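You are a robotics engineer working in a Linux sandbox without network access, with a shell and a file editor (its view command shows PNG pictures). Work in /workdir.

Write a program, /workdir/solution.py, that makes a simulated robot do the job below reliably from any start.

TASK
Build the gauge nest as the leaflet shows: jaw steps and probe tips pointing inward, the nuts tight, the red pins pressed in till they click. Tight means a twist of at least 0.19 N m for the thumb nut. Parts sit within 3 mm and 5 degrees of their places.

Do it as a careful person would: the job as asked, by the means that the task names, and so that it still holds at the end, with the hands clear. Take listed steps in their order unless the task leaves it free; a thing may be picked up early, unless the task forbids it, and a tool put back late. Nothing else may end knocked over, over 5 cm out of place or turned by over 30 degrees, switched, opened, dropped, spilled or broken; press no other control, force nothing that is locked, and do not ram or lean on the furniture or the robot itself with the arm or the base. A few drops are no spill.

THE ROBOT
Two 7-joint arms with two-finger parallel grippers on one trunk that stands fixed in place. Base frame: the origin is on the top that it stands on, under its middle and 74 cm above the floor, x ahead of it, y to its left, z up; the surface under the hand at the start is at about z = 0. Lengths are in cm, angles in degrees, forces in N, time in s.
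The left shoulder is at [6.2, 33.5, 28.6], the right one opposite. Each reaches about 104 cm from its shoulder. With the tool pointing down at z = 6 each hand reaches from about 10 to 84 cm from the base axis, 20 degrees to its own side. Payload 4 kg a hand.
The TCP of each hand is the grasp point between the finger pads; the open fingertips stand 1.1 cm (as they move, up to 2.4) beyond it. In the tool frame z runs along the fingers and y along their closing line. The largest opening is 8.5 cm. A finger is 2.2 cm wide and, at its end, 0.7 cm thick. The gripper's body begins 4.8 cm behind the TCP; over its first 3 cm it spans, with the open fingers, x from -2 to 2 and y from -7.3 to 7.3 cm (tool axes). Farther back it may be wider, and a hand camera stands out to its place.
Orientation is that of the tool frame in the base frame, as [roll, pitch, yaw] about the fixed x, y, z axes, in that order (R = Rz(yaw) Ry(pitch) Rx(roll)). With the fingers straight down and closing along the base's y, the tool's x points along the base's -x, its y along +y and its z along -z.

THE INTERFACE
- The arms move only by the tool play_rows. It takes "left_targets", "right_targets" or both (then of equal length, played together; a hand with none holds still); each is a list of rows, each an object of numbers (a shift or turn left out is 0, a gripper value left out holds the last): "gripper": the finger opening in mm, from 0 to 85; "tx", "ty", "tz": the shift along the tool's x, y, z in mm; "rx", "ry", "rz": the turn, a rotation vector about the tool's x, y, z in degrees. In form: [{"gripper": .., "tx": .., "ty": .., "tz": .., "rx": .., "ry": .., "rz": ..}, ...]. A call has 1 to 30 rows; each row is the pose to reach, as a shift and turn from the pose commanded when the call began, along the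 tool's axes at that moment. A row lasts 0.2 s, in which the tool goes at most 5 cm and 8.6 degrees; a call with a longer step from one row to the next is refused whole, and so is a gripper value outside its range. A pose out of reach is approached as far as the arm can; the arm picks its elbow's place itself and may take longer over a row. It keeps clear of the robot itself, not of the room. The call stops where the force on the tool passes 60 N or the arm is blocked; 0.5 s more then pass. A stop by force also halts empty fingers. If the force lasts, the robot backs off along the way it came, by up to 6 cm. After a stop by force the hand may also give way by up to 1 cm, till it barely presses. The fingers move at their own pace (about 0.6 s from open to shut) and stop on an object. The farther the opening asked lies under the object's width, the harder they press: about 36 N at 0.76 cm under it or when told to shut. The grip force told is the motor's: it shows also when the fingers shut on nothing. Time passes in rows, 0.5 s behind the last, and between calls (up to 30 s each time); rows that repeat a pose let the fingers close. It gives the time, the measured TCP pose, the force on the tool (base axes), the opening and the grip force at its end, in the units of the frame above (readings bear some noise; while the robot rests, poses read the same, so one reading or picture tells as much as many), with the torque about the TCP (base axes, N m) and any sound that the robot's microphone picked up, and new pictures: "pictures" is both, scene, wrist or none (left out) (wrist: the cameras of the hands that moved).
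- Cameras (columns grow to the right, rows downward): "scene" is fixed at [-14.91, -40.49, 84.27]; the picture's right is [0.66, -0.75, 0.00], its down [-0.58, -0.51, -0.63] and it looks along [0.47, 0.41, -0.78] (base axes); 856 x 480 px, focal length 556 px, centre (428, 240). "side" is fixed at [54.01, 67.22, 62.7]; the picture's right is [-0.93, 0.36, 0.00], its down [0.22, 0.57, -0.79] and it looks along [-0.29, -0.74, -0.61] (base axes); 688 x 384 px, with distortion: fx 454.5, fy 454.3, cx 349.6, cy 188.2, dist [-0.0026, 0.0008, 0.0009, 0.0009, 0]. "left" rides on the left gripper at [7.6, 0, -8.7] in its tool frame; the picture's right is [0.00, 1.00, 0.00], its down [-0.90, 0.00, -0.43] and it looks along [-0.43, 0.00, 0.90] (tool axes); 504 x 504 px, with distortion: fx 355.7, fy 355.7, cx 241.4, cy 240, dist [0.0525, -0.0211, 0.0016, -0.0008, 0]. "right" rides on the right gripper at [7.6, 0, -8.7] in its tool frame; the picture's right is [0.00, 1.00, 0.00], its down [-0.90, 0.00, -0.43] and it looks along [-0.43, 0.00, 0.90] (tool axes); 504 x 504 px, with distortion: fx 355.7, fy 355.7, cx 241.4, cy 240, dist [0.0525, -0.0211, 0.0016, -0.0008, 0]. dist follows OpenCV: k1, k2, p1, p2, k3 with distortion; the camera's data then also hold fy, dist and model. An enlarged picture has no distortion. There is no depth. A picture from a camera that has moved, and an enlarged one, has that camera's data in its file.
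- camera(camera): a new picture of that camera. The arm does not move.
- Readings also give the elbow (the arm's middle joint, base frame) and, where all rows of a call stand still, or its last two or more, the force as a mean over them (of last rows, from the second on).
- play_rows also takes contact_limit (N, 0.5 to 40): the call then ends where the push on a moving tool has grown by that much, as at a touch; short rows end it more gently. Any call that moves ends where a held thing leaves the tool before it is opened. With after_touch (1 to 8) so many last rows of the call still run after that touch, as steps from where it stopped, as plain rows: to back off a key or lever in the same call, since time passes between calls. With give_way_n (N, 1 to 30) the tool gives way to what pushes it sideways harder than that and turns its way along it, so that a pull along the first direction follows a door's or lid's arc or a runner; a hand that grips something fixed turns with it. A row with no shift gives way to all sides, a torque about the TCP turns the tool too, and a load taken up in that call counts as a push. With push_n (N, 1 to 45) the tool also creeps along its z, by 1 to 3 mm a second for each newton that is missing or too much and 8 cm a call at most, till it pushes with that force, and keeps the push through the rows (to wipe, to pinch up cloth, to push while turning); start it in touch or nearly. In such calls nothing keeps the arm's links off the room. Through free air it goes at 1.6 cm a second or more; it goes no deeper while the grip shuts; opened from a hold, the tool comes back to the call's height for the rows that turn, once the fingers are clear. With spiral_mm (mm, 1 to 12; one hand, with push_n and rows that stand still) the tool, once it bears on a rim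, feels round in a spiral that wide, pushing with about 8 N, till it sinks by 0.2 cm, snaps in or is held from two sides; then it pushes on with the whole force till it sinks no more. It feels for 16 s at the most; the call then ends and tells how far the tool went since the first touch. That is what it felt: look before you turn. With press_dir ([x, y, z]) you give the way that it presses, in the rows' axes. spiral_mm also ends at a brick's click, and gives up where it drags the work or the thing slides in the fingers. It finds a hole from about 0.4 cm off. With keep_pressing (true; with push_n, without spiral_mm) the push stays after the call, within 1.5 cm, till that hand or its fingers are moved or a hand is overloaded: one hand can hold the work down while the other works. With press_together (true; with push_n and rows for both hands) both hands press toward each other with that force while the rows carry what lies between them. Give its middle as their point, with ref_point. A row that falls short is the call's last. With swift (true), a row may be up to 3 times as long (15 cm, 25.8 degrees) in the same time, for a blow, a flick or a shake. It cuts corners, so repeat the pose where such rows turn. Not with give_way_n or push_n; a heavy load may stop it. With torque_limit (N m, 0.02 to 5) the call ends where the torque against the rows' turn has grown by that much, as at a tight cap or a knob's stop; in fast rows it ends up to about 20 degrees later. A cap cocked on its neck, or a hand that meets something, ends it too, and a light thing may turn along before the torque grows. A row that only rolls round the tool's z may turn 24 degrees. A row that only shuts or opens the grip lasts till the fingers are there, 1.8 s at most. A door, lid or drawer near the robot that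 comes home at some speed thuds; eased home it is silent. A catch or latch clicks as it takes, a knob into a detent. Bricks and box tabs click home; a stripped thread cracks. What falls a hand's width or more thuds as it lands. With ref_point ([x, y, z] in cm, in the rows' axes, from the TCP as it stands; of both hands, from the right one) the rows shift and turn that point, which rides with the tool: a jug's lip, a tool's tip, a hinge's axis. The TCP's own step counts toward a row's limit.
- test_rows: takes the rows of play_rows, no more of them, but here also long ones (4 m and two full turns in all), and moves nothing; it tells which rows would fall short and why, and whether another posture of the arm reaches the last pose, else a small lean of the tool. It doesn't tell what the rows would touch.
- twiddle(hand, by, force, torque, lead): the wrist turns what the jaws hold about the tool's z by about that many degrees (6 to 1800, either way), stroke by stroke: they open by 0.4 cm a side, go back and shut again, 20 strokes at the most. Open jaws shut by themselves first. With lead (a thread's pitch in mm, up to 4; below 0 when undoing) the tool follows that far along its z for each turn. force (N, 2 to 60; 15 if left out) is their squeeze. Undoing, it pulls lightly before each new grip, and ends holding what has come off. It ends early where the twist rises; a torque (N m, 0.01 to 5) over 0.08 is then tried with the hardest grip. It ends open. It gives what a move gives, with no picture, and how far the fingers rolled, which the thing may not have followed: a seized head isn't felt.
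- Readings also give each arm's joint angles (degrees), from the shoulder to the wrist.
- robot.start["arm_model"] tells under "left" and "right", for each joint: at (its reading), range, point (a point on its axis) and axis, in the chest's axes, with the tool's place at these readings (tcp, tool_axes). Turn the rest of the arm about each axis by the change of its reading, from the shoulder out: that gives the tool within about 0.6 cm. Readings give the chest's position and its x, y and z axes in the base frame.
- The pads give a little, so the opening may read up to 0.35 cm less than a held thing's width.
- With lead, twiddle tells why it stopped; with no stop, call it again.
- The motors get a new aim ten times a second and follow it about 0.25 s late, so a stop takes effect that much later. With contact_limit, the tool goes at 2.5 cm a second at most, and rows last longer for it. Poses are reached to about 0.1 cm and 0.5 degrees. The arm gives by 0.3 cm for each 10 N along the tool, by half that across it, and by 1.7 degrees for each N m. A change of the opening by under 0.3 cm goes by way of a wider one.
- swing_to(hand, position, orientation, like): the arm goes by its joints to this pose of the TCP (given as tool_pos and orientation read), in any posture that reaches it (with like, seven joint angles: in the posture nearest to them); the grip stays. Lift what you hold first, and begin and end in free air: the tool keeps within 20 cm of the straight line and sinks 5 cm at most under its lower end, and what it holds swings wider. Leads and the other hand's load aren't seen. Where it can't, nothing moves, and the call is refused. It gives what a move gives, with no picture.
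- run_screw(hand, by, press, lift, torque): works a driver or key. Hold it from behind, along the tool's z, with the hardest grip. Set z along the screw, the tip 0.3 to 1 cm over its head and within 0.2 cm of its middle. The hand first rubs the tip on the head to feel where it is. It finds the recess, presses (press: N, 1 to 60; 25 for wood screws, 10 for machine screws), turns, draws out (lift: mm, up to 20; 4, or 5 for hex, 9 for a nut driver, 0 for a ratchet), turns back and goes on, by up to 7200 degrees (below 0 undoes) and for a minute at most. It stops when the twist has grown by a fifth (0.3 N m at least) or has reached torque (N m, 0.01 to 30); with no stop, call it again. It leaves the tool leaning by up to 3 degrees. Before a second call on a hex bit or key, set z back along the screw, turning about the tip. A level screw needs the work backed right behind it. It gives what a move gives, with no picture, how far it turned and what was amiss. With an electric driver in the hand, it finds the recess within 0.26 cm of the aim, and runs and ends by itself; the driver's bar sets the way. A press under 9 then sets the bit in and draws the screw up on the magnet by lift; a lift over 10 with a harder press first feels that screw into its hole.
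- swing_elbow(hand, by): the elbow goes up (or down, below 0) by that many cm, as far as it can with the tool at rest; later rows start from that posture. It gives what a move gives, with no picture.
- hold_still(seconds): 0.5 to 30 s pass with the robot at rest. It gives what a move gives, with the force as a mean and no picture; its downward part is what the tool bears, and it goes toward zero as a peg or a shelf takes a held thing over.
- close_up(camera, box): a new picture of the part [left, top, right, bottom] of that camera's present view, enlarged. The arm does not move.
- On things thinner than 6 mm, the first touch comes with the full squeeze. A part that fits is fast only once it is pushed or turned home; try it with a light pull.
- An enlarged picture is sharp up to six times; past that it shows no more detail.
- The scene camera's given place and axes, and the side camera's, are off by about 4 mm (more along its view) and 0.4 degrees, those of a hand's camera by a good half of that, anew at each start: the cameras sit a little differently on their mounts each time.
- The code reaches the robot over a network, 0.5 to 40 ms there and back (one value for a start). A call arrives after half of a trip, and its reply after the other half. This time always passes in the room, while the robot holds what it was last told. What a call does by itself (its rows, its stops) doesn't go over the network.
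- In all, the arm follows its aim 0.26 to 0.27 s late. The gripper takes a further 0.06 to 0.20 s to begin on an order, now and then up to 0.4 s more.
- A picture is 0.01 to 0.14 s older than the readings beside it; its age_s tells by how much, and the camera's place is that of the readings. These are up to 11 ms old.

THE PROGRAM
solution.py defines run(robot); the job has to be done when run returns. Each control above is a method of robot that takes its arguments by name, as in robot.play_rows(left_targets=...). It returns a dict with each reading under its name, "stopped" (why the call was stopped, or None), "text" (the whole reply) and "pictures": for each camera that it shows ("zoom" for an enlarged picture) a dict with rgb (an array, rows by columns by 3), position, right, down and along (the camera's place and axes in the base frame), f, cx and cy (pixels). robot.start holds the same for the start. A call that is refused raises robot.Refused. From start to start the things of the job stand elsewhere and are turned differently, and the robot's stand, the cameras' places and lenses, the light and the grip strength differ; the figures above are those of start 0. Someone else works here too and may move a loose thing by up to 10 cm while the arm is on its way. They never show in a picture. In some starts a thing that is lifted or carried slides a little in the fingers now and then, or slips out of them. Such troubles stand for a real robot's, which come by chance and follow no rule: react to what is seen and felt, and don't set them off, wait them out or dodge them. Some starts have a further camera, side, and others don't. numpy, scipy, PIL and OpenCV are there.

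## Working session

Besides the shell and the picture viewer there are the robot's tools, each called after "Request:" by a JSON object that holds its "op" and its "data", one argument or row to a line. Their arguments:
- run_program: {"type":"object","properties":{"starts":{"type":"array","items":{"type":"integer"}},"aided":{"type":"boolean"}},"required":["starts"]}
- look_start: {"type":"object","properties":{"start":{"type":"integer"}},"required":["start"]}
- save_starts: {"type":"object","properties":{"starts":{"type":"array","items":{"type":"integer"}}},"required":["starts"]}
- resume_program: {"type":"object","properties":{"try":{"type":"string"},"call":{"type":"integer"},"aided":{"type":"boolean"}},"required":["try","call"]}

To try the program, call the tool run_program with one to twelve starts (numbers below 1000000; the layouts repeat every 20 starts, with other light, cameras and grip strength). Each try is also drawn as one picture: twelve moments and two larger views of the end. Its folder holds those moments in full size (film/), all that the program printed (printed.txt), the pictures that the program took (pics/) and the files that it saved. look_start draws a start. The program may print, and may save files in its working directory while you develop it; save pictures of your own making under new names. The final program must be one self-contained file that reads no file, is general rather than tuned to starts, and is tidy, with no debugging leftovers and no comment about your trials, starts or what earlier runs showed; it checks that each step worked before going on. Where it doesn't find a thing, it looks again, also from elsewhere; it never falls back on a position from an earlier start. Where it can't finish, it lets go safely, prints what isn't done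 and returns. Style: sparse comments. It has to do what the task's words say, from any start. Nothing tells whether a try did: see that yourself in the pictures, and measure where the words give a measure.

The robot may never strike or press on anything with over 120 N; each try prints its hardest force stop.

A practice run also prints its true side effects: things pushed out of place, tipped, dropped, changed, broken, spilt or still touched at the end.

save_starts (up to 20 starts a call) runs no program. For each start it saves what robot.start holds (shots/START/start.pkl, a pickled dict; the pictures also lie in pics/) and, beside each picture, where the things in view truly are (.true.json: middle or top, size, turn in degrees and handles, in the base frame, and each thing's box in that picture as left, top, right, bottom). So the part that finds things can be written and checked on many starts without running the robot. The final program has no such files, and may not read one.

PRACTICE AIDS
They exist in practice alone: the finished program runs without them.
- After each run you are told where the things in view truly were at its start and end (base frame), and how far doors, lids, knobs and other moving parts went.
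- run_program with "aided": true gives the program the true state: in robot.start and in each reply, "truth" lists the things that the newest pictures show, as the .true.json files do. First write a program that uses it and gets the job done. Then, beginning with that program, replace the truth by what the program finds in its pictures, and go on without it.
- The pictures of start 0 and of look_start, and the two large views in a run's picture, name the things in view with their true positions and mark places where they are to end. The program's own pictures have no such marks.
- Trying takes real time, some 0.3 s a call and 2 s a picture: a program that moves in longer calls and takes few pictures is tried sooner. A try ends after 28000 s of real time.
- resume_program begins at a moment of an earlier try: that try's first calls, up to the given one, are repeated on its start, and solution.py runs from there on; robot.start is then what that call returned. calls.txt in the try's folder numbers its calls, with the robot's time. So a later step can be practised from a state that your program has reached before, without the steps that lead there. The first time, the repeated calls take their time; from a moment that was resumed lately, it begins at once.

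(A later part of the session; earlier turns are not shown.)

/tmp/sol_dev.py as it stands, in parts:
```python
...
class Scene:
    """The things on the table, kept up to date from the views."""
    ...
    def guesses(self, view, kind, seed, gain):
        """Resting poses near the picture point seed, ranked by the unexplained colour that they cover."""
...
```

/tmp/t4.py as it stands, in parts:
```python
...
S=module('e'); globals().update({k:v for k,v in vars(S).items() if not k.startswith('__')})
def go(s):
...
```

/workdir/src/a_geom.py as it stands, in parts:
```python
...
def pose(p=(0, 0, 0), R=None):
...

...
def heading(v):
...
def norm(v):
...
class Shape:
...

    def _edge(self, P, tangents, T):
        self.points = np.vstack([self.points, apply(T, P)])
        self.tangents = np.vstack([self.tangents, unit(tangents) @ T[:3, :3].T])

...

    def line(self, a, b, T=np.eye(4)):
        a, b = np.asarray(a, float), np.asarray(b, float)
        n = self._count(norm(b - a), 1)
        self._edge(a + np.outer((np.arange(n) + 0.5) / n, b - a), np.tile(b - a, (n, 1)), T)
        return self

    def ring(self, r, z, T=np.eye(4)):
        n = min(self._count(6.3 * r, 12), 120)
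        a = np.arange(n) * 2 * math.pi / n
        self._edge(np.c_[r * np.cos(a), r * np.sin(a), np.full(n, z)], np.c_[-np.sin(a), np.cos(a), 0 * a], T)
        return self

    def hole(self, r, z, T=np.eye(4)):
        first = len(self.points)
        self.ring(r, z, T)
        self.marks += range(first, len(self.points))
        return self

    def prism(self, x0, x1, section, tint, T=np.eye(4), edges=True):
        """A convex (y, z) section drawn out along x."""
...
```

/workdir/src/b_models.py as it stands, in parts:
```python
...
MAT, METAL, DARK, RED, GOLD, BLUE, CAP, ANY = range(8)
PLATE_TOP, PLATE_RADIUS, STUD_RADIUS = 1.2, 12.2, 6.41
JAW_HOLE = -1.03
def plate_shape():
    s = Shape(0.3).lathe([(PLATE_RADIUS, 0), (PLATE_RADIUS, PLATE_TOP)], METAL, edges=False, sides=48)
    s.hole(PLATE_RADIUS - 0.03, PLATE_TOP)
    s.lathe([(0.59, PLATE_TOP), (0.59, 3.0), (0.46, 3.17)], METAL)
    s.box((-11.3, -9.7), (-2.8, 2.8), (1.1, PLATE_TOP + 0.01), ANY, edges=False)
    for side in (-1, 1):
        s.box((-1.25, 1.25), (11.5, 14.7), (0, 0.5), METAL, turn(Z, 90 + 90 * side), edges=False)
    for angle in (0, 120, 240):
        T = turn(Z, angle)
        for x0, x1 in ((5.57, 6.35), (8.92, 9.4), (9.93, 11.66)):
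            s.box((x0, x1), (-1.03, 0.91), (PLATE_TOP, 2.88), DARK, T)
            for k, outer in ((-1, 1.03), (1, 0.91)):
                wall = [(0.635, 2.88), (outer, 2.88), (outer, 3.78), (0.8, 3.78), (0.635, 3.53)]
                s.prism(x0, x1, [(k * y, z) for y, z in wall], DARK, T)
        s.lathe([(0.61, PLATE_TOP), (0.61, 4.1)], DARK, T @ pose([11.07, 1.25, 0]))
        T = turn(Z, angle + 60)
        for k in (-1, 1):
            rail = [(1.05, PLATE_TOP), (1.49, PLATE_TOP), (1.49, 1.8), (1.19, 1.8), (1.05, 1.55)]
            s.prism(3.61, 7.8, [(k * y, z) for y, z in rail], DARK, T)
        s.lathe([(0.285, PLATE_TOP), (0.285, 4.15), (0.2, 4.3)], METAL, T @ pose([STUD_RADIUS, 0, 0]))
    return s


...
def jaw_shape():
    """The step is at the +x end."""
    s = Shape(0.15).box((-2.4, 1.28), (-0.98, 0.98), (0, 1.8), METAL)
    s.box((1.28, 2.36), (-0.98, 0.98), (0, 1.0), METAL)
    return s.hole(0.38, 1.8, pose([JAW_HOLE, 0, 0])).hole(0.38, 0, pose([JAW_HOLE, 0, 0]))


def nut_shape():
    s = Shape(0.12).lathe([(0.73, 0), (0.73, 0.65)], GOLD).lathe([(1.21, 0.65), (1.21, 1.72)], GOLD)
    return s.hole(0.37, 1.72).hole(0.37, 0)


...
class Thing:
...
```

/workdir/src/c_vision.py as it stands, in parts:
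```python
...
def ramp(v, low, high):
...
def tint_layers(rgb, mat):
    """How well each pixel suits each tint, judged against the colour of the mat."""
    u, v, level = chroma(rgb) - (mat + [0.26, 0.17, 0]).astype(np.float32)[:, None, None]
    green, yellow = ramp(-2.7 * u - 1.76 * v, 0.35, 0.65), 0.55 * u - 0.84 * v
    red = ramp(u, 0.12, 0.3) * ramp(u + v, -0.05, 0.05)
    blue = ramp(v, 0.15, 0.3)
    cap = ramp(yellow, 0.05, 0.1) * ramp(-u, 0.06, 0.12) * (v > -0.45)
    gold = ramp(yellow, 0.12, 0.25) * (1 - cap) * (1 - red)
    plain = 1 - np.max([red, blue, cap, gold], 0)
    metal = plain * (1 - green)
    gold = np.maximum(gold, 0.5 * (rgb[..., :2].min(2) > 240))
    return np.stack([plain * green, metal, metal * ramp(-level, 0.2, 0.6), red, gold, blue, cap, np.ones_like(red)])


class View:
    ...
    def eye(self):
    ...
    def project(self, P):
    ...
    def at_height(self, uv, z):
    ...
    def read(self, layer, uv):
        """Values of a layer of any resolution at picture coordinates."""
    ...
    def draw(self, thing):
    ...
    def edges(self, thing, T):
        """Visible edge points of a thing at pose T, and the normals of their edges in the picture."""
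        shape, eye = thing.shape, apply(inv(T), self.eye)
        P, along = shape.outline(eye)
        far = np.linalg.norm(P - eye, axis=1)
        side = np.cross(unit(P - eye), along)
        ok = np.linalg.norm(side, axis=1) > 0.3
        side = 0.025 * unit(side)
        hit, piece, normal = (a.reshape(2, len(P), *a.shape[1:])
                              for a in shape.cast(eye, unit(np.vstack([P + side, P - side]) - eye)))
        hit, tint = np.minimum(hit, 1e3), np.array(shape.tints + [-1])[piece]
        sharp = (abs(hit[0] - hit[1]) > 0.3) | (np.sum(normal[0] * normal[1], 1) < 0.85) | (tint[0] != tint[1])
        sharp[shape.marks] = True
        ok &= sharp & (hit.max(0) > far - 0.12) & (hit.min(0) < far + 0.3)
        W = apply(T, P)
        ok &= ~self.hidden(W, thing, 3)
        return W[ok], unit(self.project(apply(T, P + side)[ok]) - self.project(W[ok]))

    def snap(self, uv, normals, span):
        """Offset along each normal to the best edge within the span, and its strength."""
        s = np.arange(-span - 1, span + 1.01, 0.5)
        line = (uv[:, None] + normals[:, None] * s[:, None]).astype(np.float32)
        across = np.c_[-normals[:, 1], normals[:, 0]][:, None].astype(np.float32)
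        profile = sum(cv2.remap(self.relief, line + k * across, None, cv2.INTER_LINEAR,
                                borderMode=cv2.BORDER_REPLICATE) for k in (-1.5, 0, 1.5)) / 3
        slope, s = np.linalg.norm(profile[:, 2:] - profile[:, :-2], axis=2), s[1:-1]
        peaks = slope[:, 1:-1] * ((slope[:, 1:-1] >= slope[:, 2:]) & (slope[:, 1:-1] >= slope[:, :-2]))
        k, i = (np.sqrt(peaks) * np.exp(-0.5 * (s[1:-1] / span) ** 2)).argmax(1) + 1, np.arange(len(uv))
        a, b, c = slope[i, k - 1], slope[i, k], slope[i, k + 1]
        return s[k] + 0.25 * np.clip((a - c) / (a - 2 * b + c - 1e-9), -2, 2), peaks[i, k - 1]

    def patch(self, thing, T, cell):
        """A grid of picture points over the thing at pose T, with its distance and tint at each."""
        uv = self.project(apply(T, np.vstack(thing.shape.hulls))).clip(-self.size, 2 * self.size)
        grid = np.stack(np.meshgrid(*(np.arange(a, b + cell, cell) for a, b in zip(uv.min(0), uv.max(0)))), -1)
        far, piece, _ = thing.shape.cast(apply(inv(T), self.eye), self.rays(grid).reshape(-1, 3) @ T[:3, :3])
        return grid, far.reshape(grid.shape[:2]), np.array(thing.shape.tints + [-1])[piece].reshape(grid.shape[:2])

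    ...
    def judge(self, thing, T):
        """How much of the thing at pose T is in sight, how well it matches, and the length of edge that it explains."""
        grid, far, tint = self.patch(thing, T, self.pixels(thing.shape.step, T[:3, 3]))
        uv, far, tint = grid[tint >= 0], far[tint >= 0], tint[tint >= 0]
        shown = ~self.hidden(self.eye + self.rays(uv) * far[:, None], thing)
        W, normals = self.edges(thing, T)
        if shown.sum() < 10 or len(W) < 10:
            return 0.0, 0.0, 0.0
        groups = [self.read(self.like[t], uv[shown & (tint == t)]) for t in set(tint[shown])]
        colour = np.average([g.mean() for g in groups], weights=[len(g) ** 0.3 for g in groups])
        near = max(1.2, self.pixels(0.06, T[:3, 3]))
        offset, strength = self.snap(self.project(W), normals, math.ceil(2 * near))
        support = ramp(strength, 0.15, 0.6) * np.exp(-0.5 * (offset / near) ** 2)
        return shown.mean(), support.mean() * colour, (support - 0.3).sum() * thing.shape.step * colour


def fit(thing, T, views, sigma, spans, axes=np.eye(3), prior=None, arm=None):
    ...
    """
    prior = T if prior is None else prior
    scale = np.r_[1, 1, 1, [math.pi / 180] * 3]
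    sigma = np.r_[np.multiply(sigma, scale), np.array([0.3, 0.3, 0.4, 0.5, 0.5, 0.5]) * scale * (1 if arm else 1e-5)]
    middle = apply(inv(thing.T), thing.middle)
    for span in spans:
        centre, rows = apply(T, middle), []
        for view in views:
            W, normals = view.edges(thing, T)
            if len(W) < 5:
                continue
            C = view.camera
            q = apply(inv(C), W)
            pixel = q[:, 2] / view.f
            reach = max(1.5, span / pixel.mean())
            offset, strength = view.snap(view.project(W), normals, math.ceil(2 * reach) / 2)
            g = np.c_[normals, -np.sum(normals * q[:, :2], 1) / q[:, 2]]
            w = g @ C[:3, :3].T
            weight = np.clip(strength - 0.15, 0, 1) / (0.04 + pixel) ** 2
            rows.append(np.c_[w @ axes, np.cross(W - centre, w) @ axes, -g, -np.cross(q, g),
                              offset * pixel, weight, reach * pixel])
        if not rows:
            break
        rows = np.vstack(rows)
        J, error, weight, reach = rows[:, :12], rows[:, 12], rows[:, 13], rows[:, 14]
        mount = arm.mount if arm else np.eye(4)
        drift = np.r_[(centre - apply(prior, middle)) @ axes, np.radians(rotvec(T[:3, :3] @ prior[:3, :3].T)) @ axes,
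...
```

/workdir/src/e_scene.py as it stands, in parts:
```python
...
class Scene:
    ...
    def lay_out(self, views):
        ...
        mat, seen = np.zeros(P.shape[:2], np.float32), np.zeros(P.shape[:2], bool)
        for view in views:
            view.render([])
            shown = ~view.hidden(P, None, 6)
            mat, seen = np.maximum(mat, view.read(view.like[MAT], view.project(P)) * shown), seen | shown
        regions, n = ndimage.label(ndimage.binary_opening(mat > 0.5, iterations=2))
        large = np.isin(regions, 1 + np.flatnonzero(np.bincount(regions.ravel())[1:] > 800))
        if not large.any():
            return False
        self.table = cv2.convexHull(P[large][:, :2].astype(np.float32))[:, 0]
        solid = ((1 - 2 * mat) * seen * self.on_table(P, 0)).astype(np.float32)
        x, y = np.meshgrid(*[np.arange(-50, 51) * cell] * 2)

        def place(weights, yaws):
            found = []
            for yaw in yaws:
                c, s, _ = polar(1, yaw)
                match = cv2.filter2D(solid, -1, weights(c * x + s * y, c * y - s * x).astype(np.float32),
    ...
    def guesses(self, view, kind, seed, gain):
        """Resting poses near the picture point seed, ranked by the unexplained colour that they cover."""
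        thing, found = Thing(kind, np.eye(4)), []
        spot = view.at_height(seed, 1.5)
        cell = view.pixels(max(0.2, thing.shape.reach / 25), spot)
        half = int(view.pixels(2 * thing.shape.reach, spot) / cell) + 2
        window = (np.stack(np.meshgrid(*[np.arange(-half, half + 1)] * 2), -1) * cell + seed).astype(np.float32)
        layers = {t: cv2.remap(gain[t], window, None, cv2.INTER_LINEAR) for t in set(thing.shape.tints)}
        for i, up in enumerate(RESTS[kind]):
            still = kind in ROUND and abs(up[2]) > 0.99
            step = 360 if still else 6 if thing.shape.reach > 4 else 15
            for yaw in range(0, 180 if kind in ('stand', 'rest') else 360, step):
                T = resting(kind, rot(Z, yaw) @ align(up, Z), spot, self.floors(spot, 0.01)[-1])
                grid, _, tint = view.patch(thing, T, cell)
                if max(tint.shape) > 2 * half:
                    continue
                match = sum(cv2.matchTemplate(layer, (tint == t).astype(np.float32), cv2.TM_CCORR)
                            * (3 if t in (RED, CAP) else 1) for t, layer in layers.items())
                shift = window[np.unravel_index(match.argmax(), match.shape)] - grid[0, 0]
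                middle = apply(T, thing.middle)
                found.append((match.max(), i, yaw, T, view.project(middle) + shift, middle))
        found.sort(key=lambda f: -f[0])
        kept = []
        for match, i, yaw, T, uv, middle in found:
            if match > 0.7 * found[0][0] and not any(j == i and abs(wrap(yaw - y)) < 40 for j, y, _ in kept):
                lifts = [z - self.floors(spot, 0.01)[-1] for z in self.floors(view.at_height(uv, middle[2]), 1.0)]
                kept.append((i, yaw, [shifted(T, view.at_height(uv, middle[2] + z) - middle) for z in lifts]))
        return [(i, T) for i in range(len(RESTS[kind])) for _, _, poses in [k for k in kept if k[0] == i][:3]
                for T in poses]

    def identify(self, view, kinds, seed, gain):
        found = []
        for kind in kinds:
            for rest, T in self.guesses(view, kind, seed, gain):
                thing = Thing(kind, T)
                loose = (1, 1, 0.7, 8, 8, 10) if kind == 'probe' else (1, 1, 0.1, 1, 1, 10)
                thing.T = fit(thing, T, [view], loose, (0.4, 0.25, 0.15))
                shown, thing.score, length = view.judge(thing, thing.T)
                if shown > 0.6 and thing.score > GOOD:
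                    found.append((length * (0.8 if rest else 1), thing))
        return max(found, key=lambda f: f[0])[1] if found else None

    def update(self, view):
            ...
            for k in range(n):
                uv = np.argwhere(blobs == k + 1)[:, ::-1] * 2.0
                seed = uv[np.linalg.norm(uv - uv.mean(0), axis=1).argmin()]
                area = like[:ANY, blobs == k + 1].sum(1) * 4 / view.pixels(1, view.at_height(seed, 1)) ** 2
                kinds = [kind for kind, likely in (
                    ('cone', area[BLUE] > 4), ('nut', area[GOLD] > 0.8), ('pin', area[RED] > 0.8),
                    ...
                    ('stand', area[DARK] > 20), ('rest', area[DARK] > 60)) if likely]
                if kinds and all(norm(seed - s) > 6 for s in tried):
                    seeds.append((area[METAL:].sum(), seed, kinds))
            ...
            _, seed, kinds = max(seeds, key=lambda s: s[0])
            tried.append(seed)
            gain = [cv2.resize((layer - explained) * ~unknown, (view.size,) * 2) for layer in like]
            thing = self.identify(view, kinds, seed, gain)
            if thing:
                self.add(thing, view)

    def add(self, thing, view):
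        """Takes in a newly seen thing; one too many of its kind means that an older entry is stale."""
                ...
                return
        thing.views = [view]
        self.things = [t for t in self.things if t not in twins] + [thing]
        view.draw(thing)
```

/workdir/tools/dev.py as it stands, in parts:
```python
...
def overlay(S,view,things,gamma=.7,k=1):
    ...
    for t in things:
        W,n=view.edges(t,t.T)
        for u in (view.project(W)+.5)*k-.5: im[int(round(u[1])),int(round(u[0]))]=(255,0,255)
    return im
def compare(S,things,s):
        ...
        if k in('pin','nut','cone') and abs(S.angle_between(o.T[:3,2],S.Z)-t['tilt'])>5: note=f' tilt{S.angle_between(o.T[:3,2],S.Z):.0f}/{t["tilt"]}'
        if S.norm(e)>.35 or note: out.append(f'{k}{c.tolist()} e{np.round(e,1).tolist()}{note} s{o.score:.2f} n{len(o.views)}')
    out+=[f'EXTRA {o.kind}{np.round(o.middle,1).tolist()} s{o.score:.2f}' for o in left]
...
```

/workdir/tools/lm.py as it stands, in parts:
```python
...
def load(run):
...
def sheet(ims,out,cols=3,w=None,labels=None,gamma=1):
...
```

```bash
cd /workdir; sed -i 's/return np.stack(\[plain \* green, metal, metal \* ramp(-level, 0.2, 0.6), red, gold, blue, cap, np.ones_like(red)\])/return np.float32([plain * green, metal, metal * ramp(-level, 0.2, 0.6), red, gold, blue, cap, np.ones_like(red)])/' src/c_vision.py; export OMP_NUM_THREADS=1 OPENBLAS_NUM_THREADS=1; (python3 /tmp/t4.py 1 2 4 5 6 7 > /tmp/o1.txt 2>&1 &) ; python3 /tmp/t4.py 3 8 9 10 11 0; sleep 5; cat /tmp/o1.txt
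```

```text
3 True [33.11  8.07] -0.3 t 2.1 9.6 min 0.40 ['probe[45.3, 38.5, 1.4] e[0.0, 0.0, -0.8] s0.66 n1', 'nut[21.2, -4.3, 0.9] e[-0.3, 0.0, -0.6] tilt6/0 s0.40 n1']
8 True [33.06  8.01] -0.1 t 1.5 7.7 min 0.45 ['probe[33.7, 0.6, 2.0] e[-0.4, -0.2, -0.0] yaw7 s0.56 n2', 'leaflet[61.2, 10.1, 13.3] e[0.6, 0.3, 0.0] s0.00 n0']
9 True [32.98 -1.99] 0.1 t 2.0 9.8 min 0.41 ['probe[27.4, 24.0, 0.8] e[0.2, -0.2, -0.3] yaw5 s0.56 n1', 'probe[30.1, 11.6, 0.8] e[0.2, -0.2, 0.0] yaw6 s0.41 n3']
10 True [33.01  2.96] -0.0 t 2.1 8.7 min 0.45 ['MISS probe[39.3, 9.7, 2.0]', 'jaw[25.8, -18.9, 0.9] e[0.1, -0.1, 0.1] yaw1 up0.00 s0.45 n3', 'leaflet[62.2, 5.1, 13.3] e[0.6, -0.2, -0.0] s0.00 n0']
11 True [32.99  8.  ] 0.0 t 2.2 9.4 min 0.52 ['jaw[9.3, 2.5, 0.9] e[-0.7, 0.4, 0.0] s0.67 n2', 'leaflet[61.8, 6.3, 13.3] e[0.5, -0.4, -0.0] s0.00 n0']
0 True [27.98 13.  ] 0.1 t 2.1 10.6 min 0.47 ['cone[42.3, -24.6, 2.6] e[-0.4, -0.2, -0.3] s0.79 n2', 'probe[35.5, 5.3, 2.0] e[0.0, -0.6, -0.0] s0.50 n1', 'jaw[55.8, -16.2, 0.9] e[-0.4, -0.2, -0.0] s0.75 n1', 'MISS probe[31.9, 16.2, 2.4]', 'jaw[16.4, -6.5, 0.9] e[-0.5, -0.2, 0.0] s0.47 n3', 'MISS probe[21.5, 8.4, 2.0]', 'pin[22.6, -2.0, 1.1] e[-0.5, -0.4, -0.1] tilt57/105 s0.52 n1', 'nut[16.8, -15.3, 0.9] e[-0.4, -0.3, 0.2] s0.75 n2', 'pin[38.3, -2.4, 1.5] e[-0.4, -0.3, -0.0] s0.74 n1', 'nut[12.4, -23.6, 0.9] e[-0.3, -0.2, -0.0] s0.76 n3', 'pin[27.5, -1.8, 1.5] e[-0.3, -0.3, -0.0] s0.75 n1', 'leaflet[54.5, 12.8, 13.3] e[-1.2, -0.0, -0.0] s0.00 n0', 'EXTRA rest[33.0, 36.5, 1.3] s0.78']
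1 True [33.02  7.99] -0.0 t 1.7 7.8 min 0.41 ['leaflet[62.6, 11.8, 13.3] e[-0.3, 0.5, -0.0] s0.00 n0']
2 True [32.98  3.01] -0.1 t 2.1 8.1 min 0.42 ['probe[30.0, 16.8, 1.4] e[0.2, 0.3, -0.6] s0.42 n1', 'jaw[9.9, -25.4, 0.9] e[0.1, -0.1, 0.1] yaw-4 up-0.00 s0.51 n1', 'pin[50.5, -0.5, 1.5] e[0.0, 0.3, -0.8] tilt56/129 s0.54 n3', 'leaflet[60.9, 3.0, 13.3] e[-0.8, 0.1, -0.0] s0.00 n0', 'EXTRA rest[37.1, 31.4, 1.2] s0.86']
4 True [33.17 18.11] -0.4 t 1.9 7.8 min 0.42 ['jaw[52.6, -8.2, 0.9] e[-0.0, -0.0, -0.0] yaw-0 up-1.00 s0.67 n2', 'MISS probe[31.1, 14.4, 2.2]']
5 True [32.94 18.07] 0.0 t 2.2 10.6 min 0.57 ['cone[23.2, -11.1, 2.6] e[0.0, -0.0, 0.4] s0.81 n3', 'MISS probe[23.1, 13.9, 2.0]', 'leaflet[60.8, 19.5, 13.3] e[-0.7, 0.6, -0.0] s0.00 n0', 'stand[40.5, -6.5, 1.3] e[-0.3, -0.0, 0.3] s0.59 n3', 'EXTRA probe[28.7, 9.2, 2.0] s0.59']
6 True [33.12  8.14] -0.3 t 2.1 11.4 min 0.43 ['MISS nut[20.2, -6.7, 0.9]', 'leaflet[62.4, 10.8, 13.3] e[-0.3, 0.4, 0.0] s0.00 n0']
7 True [32.91 18.  ] -0.0 t 2.0 6.3 min 0.45 ['probe[18.2, 17.9, 1.2] e[-0.2, 0.1, -0.3] s0.45 n2']
```

```bash
cd /workdir; ls src; cat > /tmp/t5.py <<'E'
exec(open('/tmp/t4.py').read().split("if __name__")[0])
ims=[]
def crop(v,things,P,k=4,w=60):
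    uv=v.project(np.array(P,float)); im=overlay(S,v,things,k=k); x,y=(np.clip(uv,w,504-w)*k).astype(int)
    return im[y-w*k:y+w*k,x-w*k:x+w*k]
old=Scene.identify
for s,P,vi,kind in ((0,(31.9,16.2,2.4),1,'probe'),(0,(21.5,8.4,2),1,'probe'),(10,(39.3,9.7,2),1,'probe'),(5,(23.1,13.9,2),1,'probe'),(4,(31.1,14.4,2.2),1,'probe'),(10,(25.8,-18.9,.9),4,'jaw'),(4,(52.6,-8.2,.9),4,'jaw'),(0,(22.6,-2,1.1),1,'pin')):
    got=[]
    def ident(self,view,kinds,seed,gain):
        if view.given[0,3]==L0['position'][0] and norm(view.at_height(seed,P[2])-P)<5 and kind in kinds:
            for rest,T in self.guesses(view,kind,seed,gain):
                t=Thing(kind,T); loose = (1, 1, 0.7, 8, 8, 10) if kind == 'probe' else (1, 1, 0.1, 1, 1, 10)
                t.T=fit(t,T,[view],loose,(.4,.25,.15)); j=view.judge(t,t.T); got.append((j[2],crop(view,[t],P)))
                print('  ',rest,np.round(t.middle,1),round(heading(T[:3,2 if kind!='jaw' else 0])),round(heading(t.T[:3,2 if kind!='jaw' else 0])),np.round(j,2))
        return old(self,view,kinds,seed,gain)
    Scene.identify=ident; L0=pickle.load(open(f'/workdir/runs/009_start{s}/log.pkl','rb'))[vi]
    S.compare=None; compare=lambda *a:''
    sc,V=go(s); ims.append(max(got,key=lambda g:g[0])[1] if got else crop(V[vi],[],P))
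sheet(ims,'/workdir/v/a.png',4)
E
export OMP_NUM_THREADS=1 OPENBLAS_NUM_THREADS=1; python3 /tmp/t5.py
```

```text
a_geom.py
b_models.py
c_vision.py
d_arm.py
e_scene.py
x0.py
   0 [22.  11.9  2. ] 144 145 [0.98 0.22 1.09]
   0 [28.  12.1  1.9] 36 38 [ 0.98  0.12 -1.81]
   0 [28.5  9.4  1.8] -6 -7 [ 1.    0.19 -0.64]
0 True [27.98 13.  ] 0.1 t 1.7 7.4 min 0.47 
   0 [23.6  6.3  1.9] -114 -110 [0.83 0.31 1.14]
   0 [21.3 10.7  1.9] 168 167 [1.   0.27 3.2 ]
0 True [27.98 13.  ] 0.1 t 1.3 6.5 min 0.47 
   0 [39.7  9.8  2.1] -54 -56 [1.   0.48 8.79]
10 True [33.01  2.96] -0.0 t 1.4 5.8 min 0.45 
   0 [23.6 14.3  2.2] 114 114 [1.   0.29 3.76]
5 True [32.94 18.07] 0.0 t 1.4 6.2 min 0.57 
   0 [31.2 14.5  2.2] 132 133 [ 1.    0.57 10.28]
   0 [30.6  9.9  2.3] -150 -151 [0.91 0.26 0.77]
   0 [36.3 14.8  1.9] 48 51 [0.99 0.23 0.88]
4 True [33.17 18.11] -0.4 t 1.2 5.1 min 0.42 
10 True [33.01  2.96] -0.0 t 1.3 5.6 min 0.45 
4 True [33.17 18.11] -0.4 t 1.3 5.2 min 0.42 
   0 [27.5 -1.8  1.5] 0 -130 [1.   0.71 9.13]
   1 [22.6 -2.   1.1] -90 -91 [1.   0.64 8.71]
   1 [27.8 -1.6  1.1] -150 -149 [1.   0.42 4.29]
   1 [27.9 -2.   1.1] 165 162 [1.   0.32 2.96]
   2 [27.2 -1.9  1. ] 15 21 [1.   0.43 4.75]
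   2 [27.3 -2.   1. ] 75 74 [1.   0.43 5.01]
   2 [27.7 -2.2  1. ] 120 125 [1.   0.29 2.67]
   3 [27.5 -1.8  1.5] 180 -169 [1.   0.45 3.67]
0 True [27.98 13.  ] 0.1 t 1.3 7.2 min 0.47 
```

View /workdir/v/a.png

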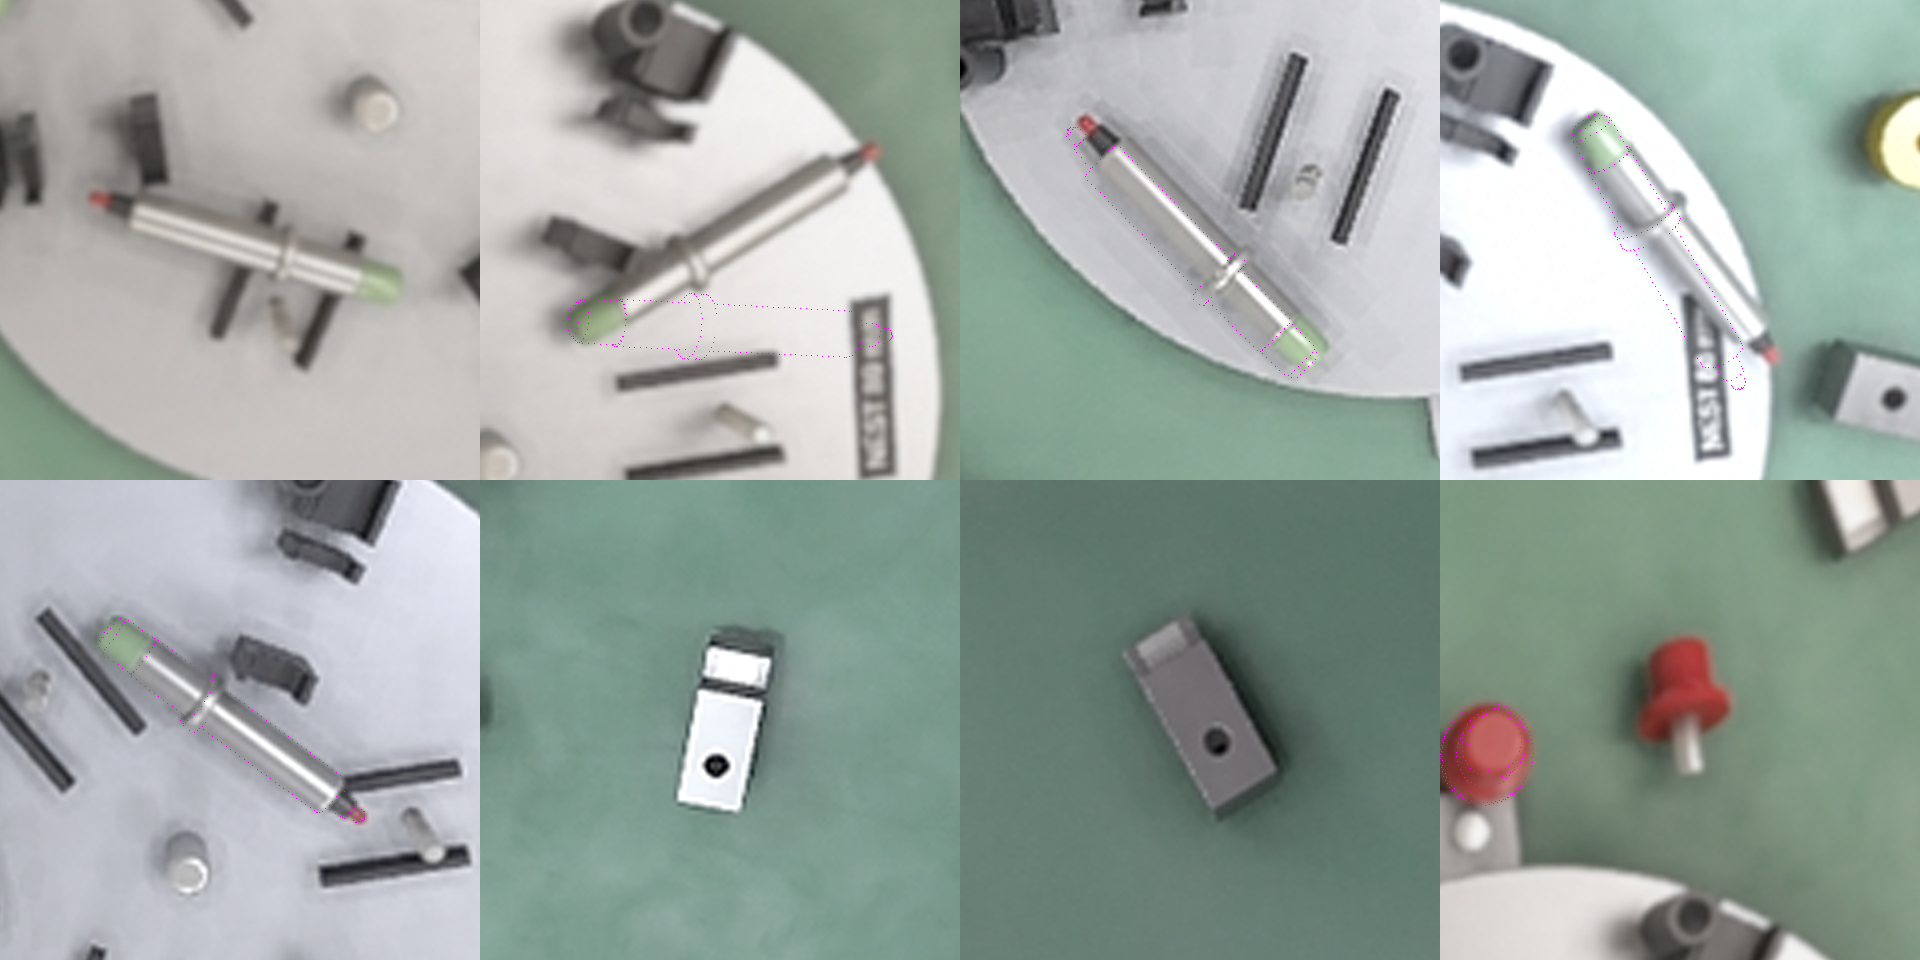

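```bash
cd /workdir; python3 - <<'E'
import sys; sys.path[:0]=['/workdir/tools']
from lm import *
L=load(6);L7=load(7)
print([(i,p['tag']) for i,p in enumerate(L)])
S=[p for p in L if p['tag'].startswith('jaw')][:5]+[L[5],L[25],L7[4]]
sheet([p['rgb'] for p in S],'v/a.png',4,420,[p['tag'] for p in S],.8)
E
```

```text
[(0, 'probe 0 20'), (1, 'probetip 0 20'), (2, 'probeend 0 20'), (3, 'rest 0 20'), (4, 'probe 90 20'), (5, 'probetip 90 20'), (6, 'probeend 90 20'), (7, 'rest 90 20'), (8, 'probe 90 -20'), (9, 'probetip 90 -20'), (10, 'probeend 90 -20'), (11, 'rest 90 -20'), (12, 'probe 180 0'), (13, 'probetip 180 0'), (14, 'probeend 180 0'), (15, 'rest 180 0'), (16, 'probe 120 -25'), (17, 'probetip 120 -25'), (18, 'probeend 120 -25'), (19, 'rest 120 -25'), (20, 'jaw 120 0'), (21, 'pin 120 0'), (22, 'jaw 180 -25'), (23, 'pin 180 -25'), (24, 'jaw 210 -40'), (25, 'pin 210 -40'), (26, 'jaw 260 -25'), (27, 'pin 260 -25'), (28, 'jaw 200 20'), (29, 'pin 200 20'), (30, 'cone 0 0'), (31, 'nut 0 0'), (32, 'stand 0 0'), (33, 'cone 60 20'), (34, 'nut 60 20'), (35, 'stand 60 20'), (36, 'cone 60 -30'), (37, 'nut 60 -30'), (38, 'stand 60 -30'), (39, 'cone 120 -35'), (40, 'nut 120 -35'), (41, 'stand 120 -35'), (42, 'cone 100 0'), (43, 'nut 100 0'), (44, 'stand 100 0'), (45, 'fingers 85'), (46, 'scene 85'), (47, 'fingers 60'), (48, 'scene 60'), (49, 'fingers 40'), (50, 'scene 40'), (51, 'fingers 30'), (52, 'scene 30'), (53, 'fingers 20'), (54, 'scene 20'), (55, 'fingers 12'), (56, 'scene 12'), (57, 'fingers 0'), (58, 'scene 0')]
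```

View /workdir/v/a.png

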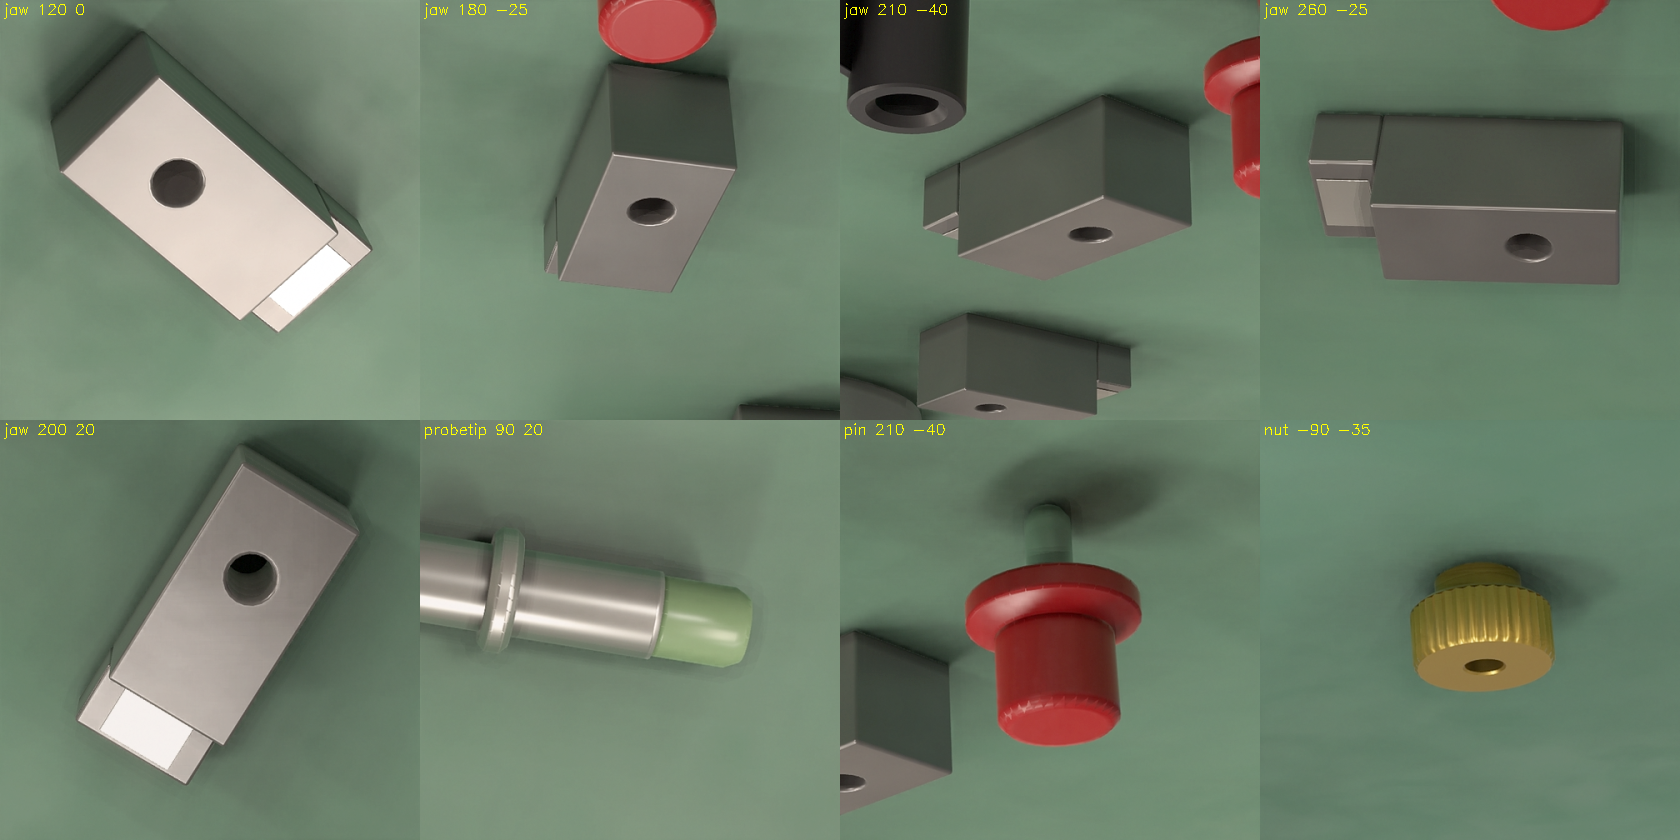

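```bash
cd /workdir; python3 - <<'E'
import re
def sub(f,a,b,n=1):
    s=open(f).read(); assert a in s,(f,a); open(f,'w').write(s.replace(a,b) if n==0 else s.replace(a,b,n))
g='src/a_geom.py'
sub(g,'''    def _edge(self, P, tangents, T):
''','''    def _edge(self, P, tangents, T, flat):
        """A flat edge shows without a corner, as the rim of a hole or an inlay does."""
        self.marks += range(len(self.points), len(self.points) + len(P) * flat)
''')
sub(g,'def line(self, a, b, T=np.eye(4)):','def line(self, a, b, T=np.eye(4), flat=False):')
sub(g,'np.tile(b - a, (n, 1)), T)','np.tile(b - a, (n, 1)), T, flat)')
sub(g,'def ring(self, r, z, T=np.eye(4)):','def ring(self, r, z, T=np.eye(4), flat=False):')
sub(g,'''        self._edge(np.c_[r * np.cos(a), r * np.sin(a), np.full(n, z)], np.c_[-np.sin(a), np.cos(a), 0 * a], T)
''','''        c, s = np.cos(a), np.sin(a)
        self._edge(np.c_[r * c, r * s, np.full(n, z)], np.c_[-s, c, 0 * a], T, flat)
''')
sub(g,'''    def hole(self, r, z, T=np.eye(4)):
        first = len(self.points)
        self.ring(r, z, T)
        self.marks += range(first, len(self.points))
        return self

''','')
b='src/b_models.py'
sub(b,'s.hole(PLATE_RADIUS - 0.03, PLATE_TOP)','s.ring(PLATE_RADIUS - 0.03, PLATE_TOP, flat=True)')
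sub(b,'''    return s.hole(0.38, 1.8, pose([JAW_HOLE, 0, 0])).hole(0.38, 0, pose([JAW_HOLE, 0, 0]))
''','''    for z, y in ((0, -0.63), (1.8, 0.63)):
        s.ring(0.38, z, pose([JAW_HOLE, 0, 0]), flat=True).line((1.35, y, 1.0), (2.3, y, 1.0), flat=True)
    return s
''')
sub(b,'s.hole(0.37, 1.72).hole(0.37, 0)','s.ring(0.37, 1.72, flat=True).ring(0.37, 0, flat=True)')
c='src/c_vision.py'
sub(c,'''        """Visible edge points of a thing at pose T, and the normals of their edges in the picture."""''','''        """Visible edge points of a thing at pose T, their normals in the picture and the tints on both sides."""''')
sub(c,'''- self.project(W[ok]))
''','''- self.project(W[ok])), tint[:, ok]
''')
s=open(c).read(); i=s.index('    def snap('); j=s.index('    def patch(')
s=s[:i]+'''    def snap(self, uv, normals, tints, span):
        """Offset along each normal to the likeliest edge within the span, its strength and its colour match."""
        s = np.arange(-span - 1, span + 1.01, 0.5)
        line = (uv[:, None] + normals[:, None] * s[:, None]).astype(np.float32)
        across = np.c_[-normals[:, 1], normals[:, 0]][:, None].astype(np.float32)
        profile = sum(cv2.remap(self.relief, line + k * across, None, cv2.INTER_LINEAR,
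                                borderMode=cv2.BORDER_REPLICATE) for k in (-1.5, 0, 1.5)) / 3
        slope, s = np.linalg.norm(profile[:, 2:] - profile[:, :-2], axis=2), s[1:-1]
        peaks = slope[:, 1:-1] * ((slope[:, 1:-1] >= slope[:, 2:]) & (slope[:, 1:-1] >= slope[:, :-2]))
        match = 1
        for tint, other, way in ((tints[0], tints[1], 1), (tints[1], tints[0], -1)):
            x, y = np.rint(line[:, 2:-2] + 2.5 * way * normals[:, None]).clip(0, self.size - 1).astype(int).T
            like = self.like[np.where(tint < 0, other, tint), y, x]
            match = match * np.where(tint < 0, 1 - 0.7 * like, 0.15 + 0.85 * like).T
        i = np.arange(len(uv))
        k = (np.sqrt(peaks) * (0.1 + match) * np.exp(-0.5 * (s[1:-1] / span) ** 2)).argmax(1)
        a, b, c = slope[i, k], slope[i, k + 1], slope[i, k + 2]
        return s[k + 1] + 0.25 * np.clip((a - c) / (a - 2 * b + c - 1e-9), -2, 2), peaks[i, k], match[i, k]

'''+s[j:]
open(c,'w').write(s)
sub(c,'W, normals = self.edges(thing, T)','W, normals, tints = self.edges(thing, T)')
sub(c,'offset, strength = self.snap(self.project(W), normals, math','offset, strength, _ = self.snap(self.project(W), normals, tints, math')
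sub(c,'ramp(strength, 0.15, 0.6)','ramp(strength, 0.1, 0.45)')
sub(c,'W, normals = view.edges(thing, T)','W, normals, tints = view.edges(thing, T)')
sub(c,'offset, strength = view.snap(view.project(W), normals, math','offset, strength, match = view.snap(view.project(W), normals, tints, math')
sub(c,'weight = np.clip(strength - 0.15, 0, 1) / (0.04 + pixel) ** 2','weight = ramp(strength, 0.1, 0.9) * (0.2 + match) / (0.04 + pixel) ** 2')
sub('tools/dev.py','W,n=view.edges','W,n,_=view.edges')
e='src/e_scene.py'
sub(e,'''for t in set(thing.shape.tints)}
''','''for t in set(thing.shape.tints)}
        if kind == 'probe':
            layers[RED], layers[CAP] = 15 * cv2.dilate(layers[RED], np.ones((4, 4))).clip(0), 3 * layers[CAP]
''')
sub(e,'''cv2.TM_CCORR)
                            * (3 if t in (RED, CAP) else 1) for t, layer''','''cv2.TM_CCORR)
                            for t, layer''')
sub(e,'step = 360 if still else 6 if','step = 360 if still else 5 if')
sub(e,"loose, (0.4, 0.25, 0.15))","loose, (0.6, 0.4, 0.25, 0.15))")
sub(e,"if kinds and all(norm(seed - s) > 6 for s in tried):","if kinds and sum(norm(seed - s) < 6 for s in tried) < 2:")
sub(e,'''            tried.append(seed)
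''','')
sub(e,'''            if thing:
                self.add(thing, view)
''','''            tried += [seed] if thing and self.add(thing, view) else [seed, seed]
''')
sub(e,'''                return
        thing.views = [view]''','''                return False
        thing.views = [view]''')
sub(e,'''        view.draw(thing)
''','''        view.draw(thing)
        return True
''')
E
cat > /tmp/sub.py <<'E'
def sub(f,a,b,n=1):
    f=f if '/' in f else __import__('glob').glob(f'/workdir/src/{f}_*.py')[0]
    s=open(f).read(); assert a in s,(f,a); open(f,'w').write(s.replace(a,b) if n==0 else s.replace(a,b,n))
def between(f,a,b,new):
    f=f if '/' in f else __import__('glob').glob(f'/workdir/src/{f}_*.py')[0]
    s=open(f).read(); i=s.index(a); j=s.index(b,i) if b else len(s); open(f,'w').write(s[:i]+new+s[j:])
E
cp /tmp/sub.py tools/sub.py
sed -i "s/if S.norm(e)>.35 or note:/if S.norm(e)>(1.5 if k=='leaflet' else .45) or note:/" tools/dev.py
export OMP_NUM_THREADS=1 OPENBLAS_NUM_THREADS=1; (python3 /tmp/t4.py 1 2 4 5 6 7 > /tmp/o1.txt 2>&1 &) ; sleep 1; python3 /tmp/t4.py 3 8 9 10 11 0; sleep 5; cat /tmp/o1.txt
```

```text
3 True [33.03  8.  ] 0.0 t 2.5 13.4 min 0.53 ['jaw[22.9, -19.7, 0.9] e[0.0, -0.1, 0.2] yaw2 up0.98 s0.53 n3', 'MISS nut[21.2, -4.3, 0.9]']
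8 True [33.05  8.02] -0.1 t 2.3 14.8 min 0.46 []
9 True [32.98 -1.99] 0.1 t 3.3 15.6 min 0.41 ['MISS leaflet[60.3, -5.2, 13.3]', 'EXTRA leaflet[60.9, -9.3, 13.3] s0.00']
10 True [33.02  2.96] -0.0 t 2.2 11.1 min 0.42 []
11 True [32.98  8.01] -0.0 t 2.6 13.6 min 0.53 []
0 True [27.98 13.  ] 0.1 t 2.3 12.2 min 0.42 ['nut[12.4, -23.6, 0.9] e[-0.4, 0.1, -0.7] s0.91 n1', 'EXTRA rest[33.0, 36.5, 1.2] s0.78']
1 True [33.02  7.99] -0.0 t 2.3 11.9 min 0.47 []
2 True [32.97  3.02] -0.1 t 2.3 10.1 min 0.59 ['EXTRA rest[37.1, 31.4, 1.2] s0.85']
4 True [33.   18.01] -0.0 t 3.6 9.7 min 0.52 []
5 True [32.96 18.06] 0.0 t 2.9 12.3 min 0.55 []
6 True [33.03  8.09] -0.0 t 2.3 16.5 min 0.56 ['jaw[12.8, -21.6, 0.9] e[-0.0, 0.1, 0.0] yaw-179 up-1.00 s0.56 n1', 'MISS nut[20.2, -6.7, 0.9]']
7 True [32.91 17.99] -0.0 t 2.4 12.0 min 0.42 ['MISS jaw[19.9, 1.3, 0.9]', 'EXTRA jaw[34.4, 41.7, 0.9] s0.42']
```

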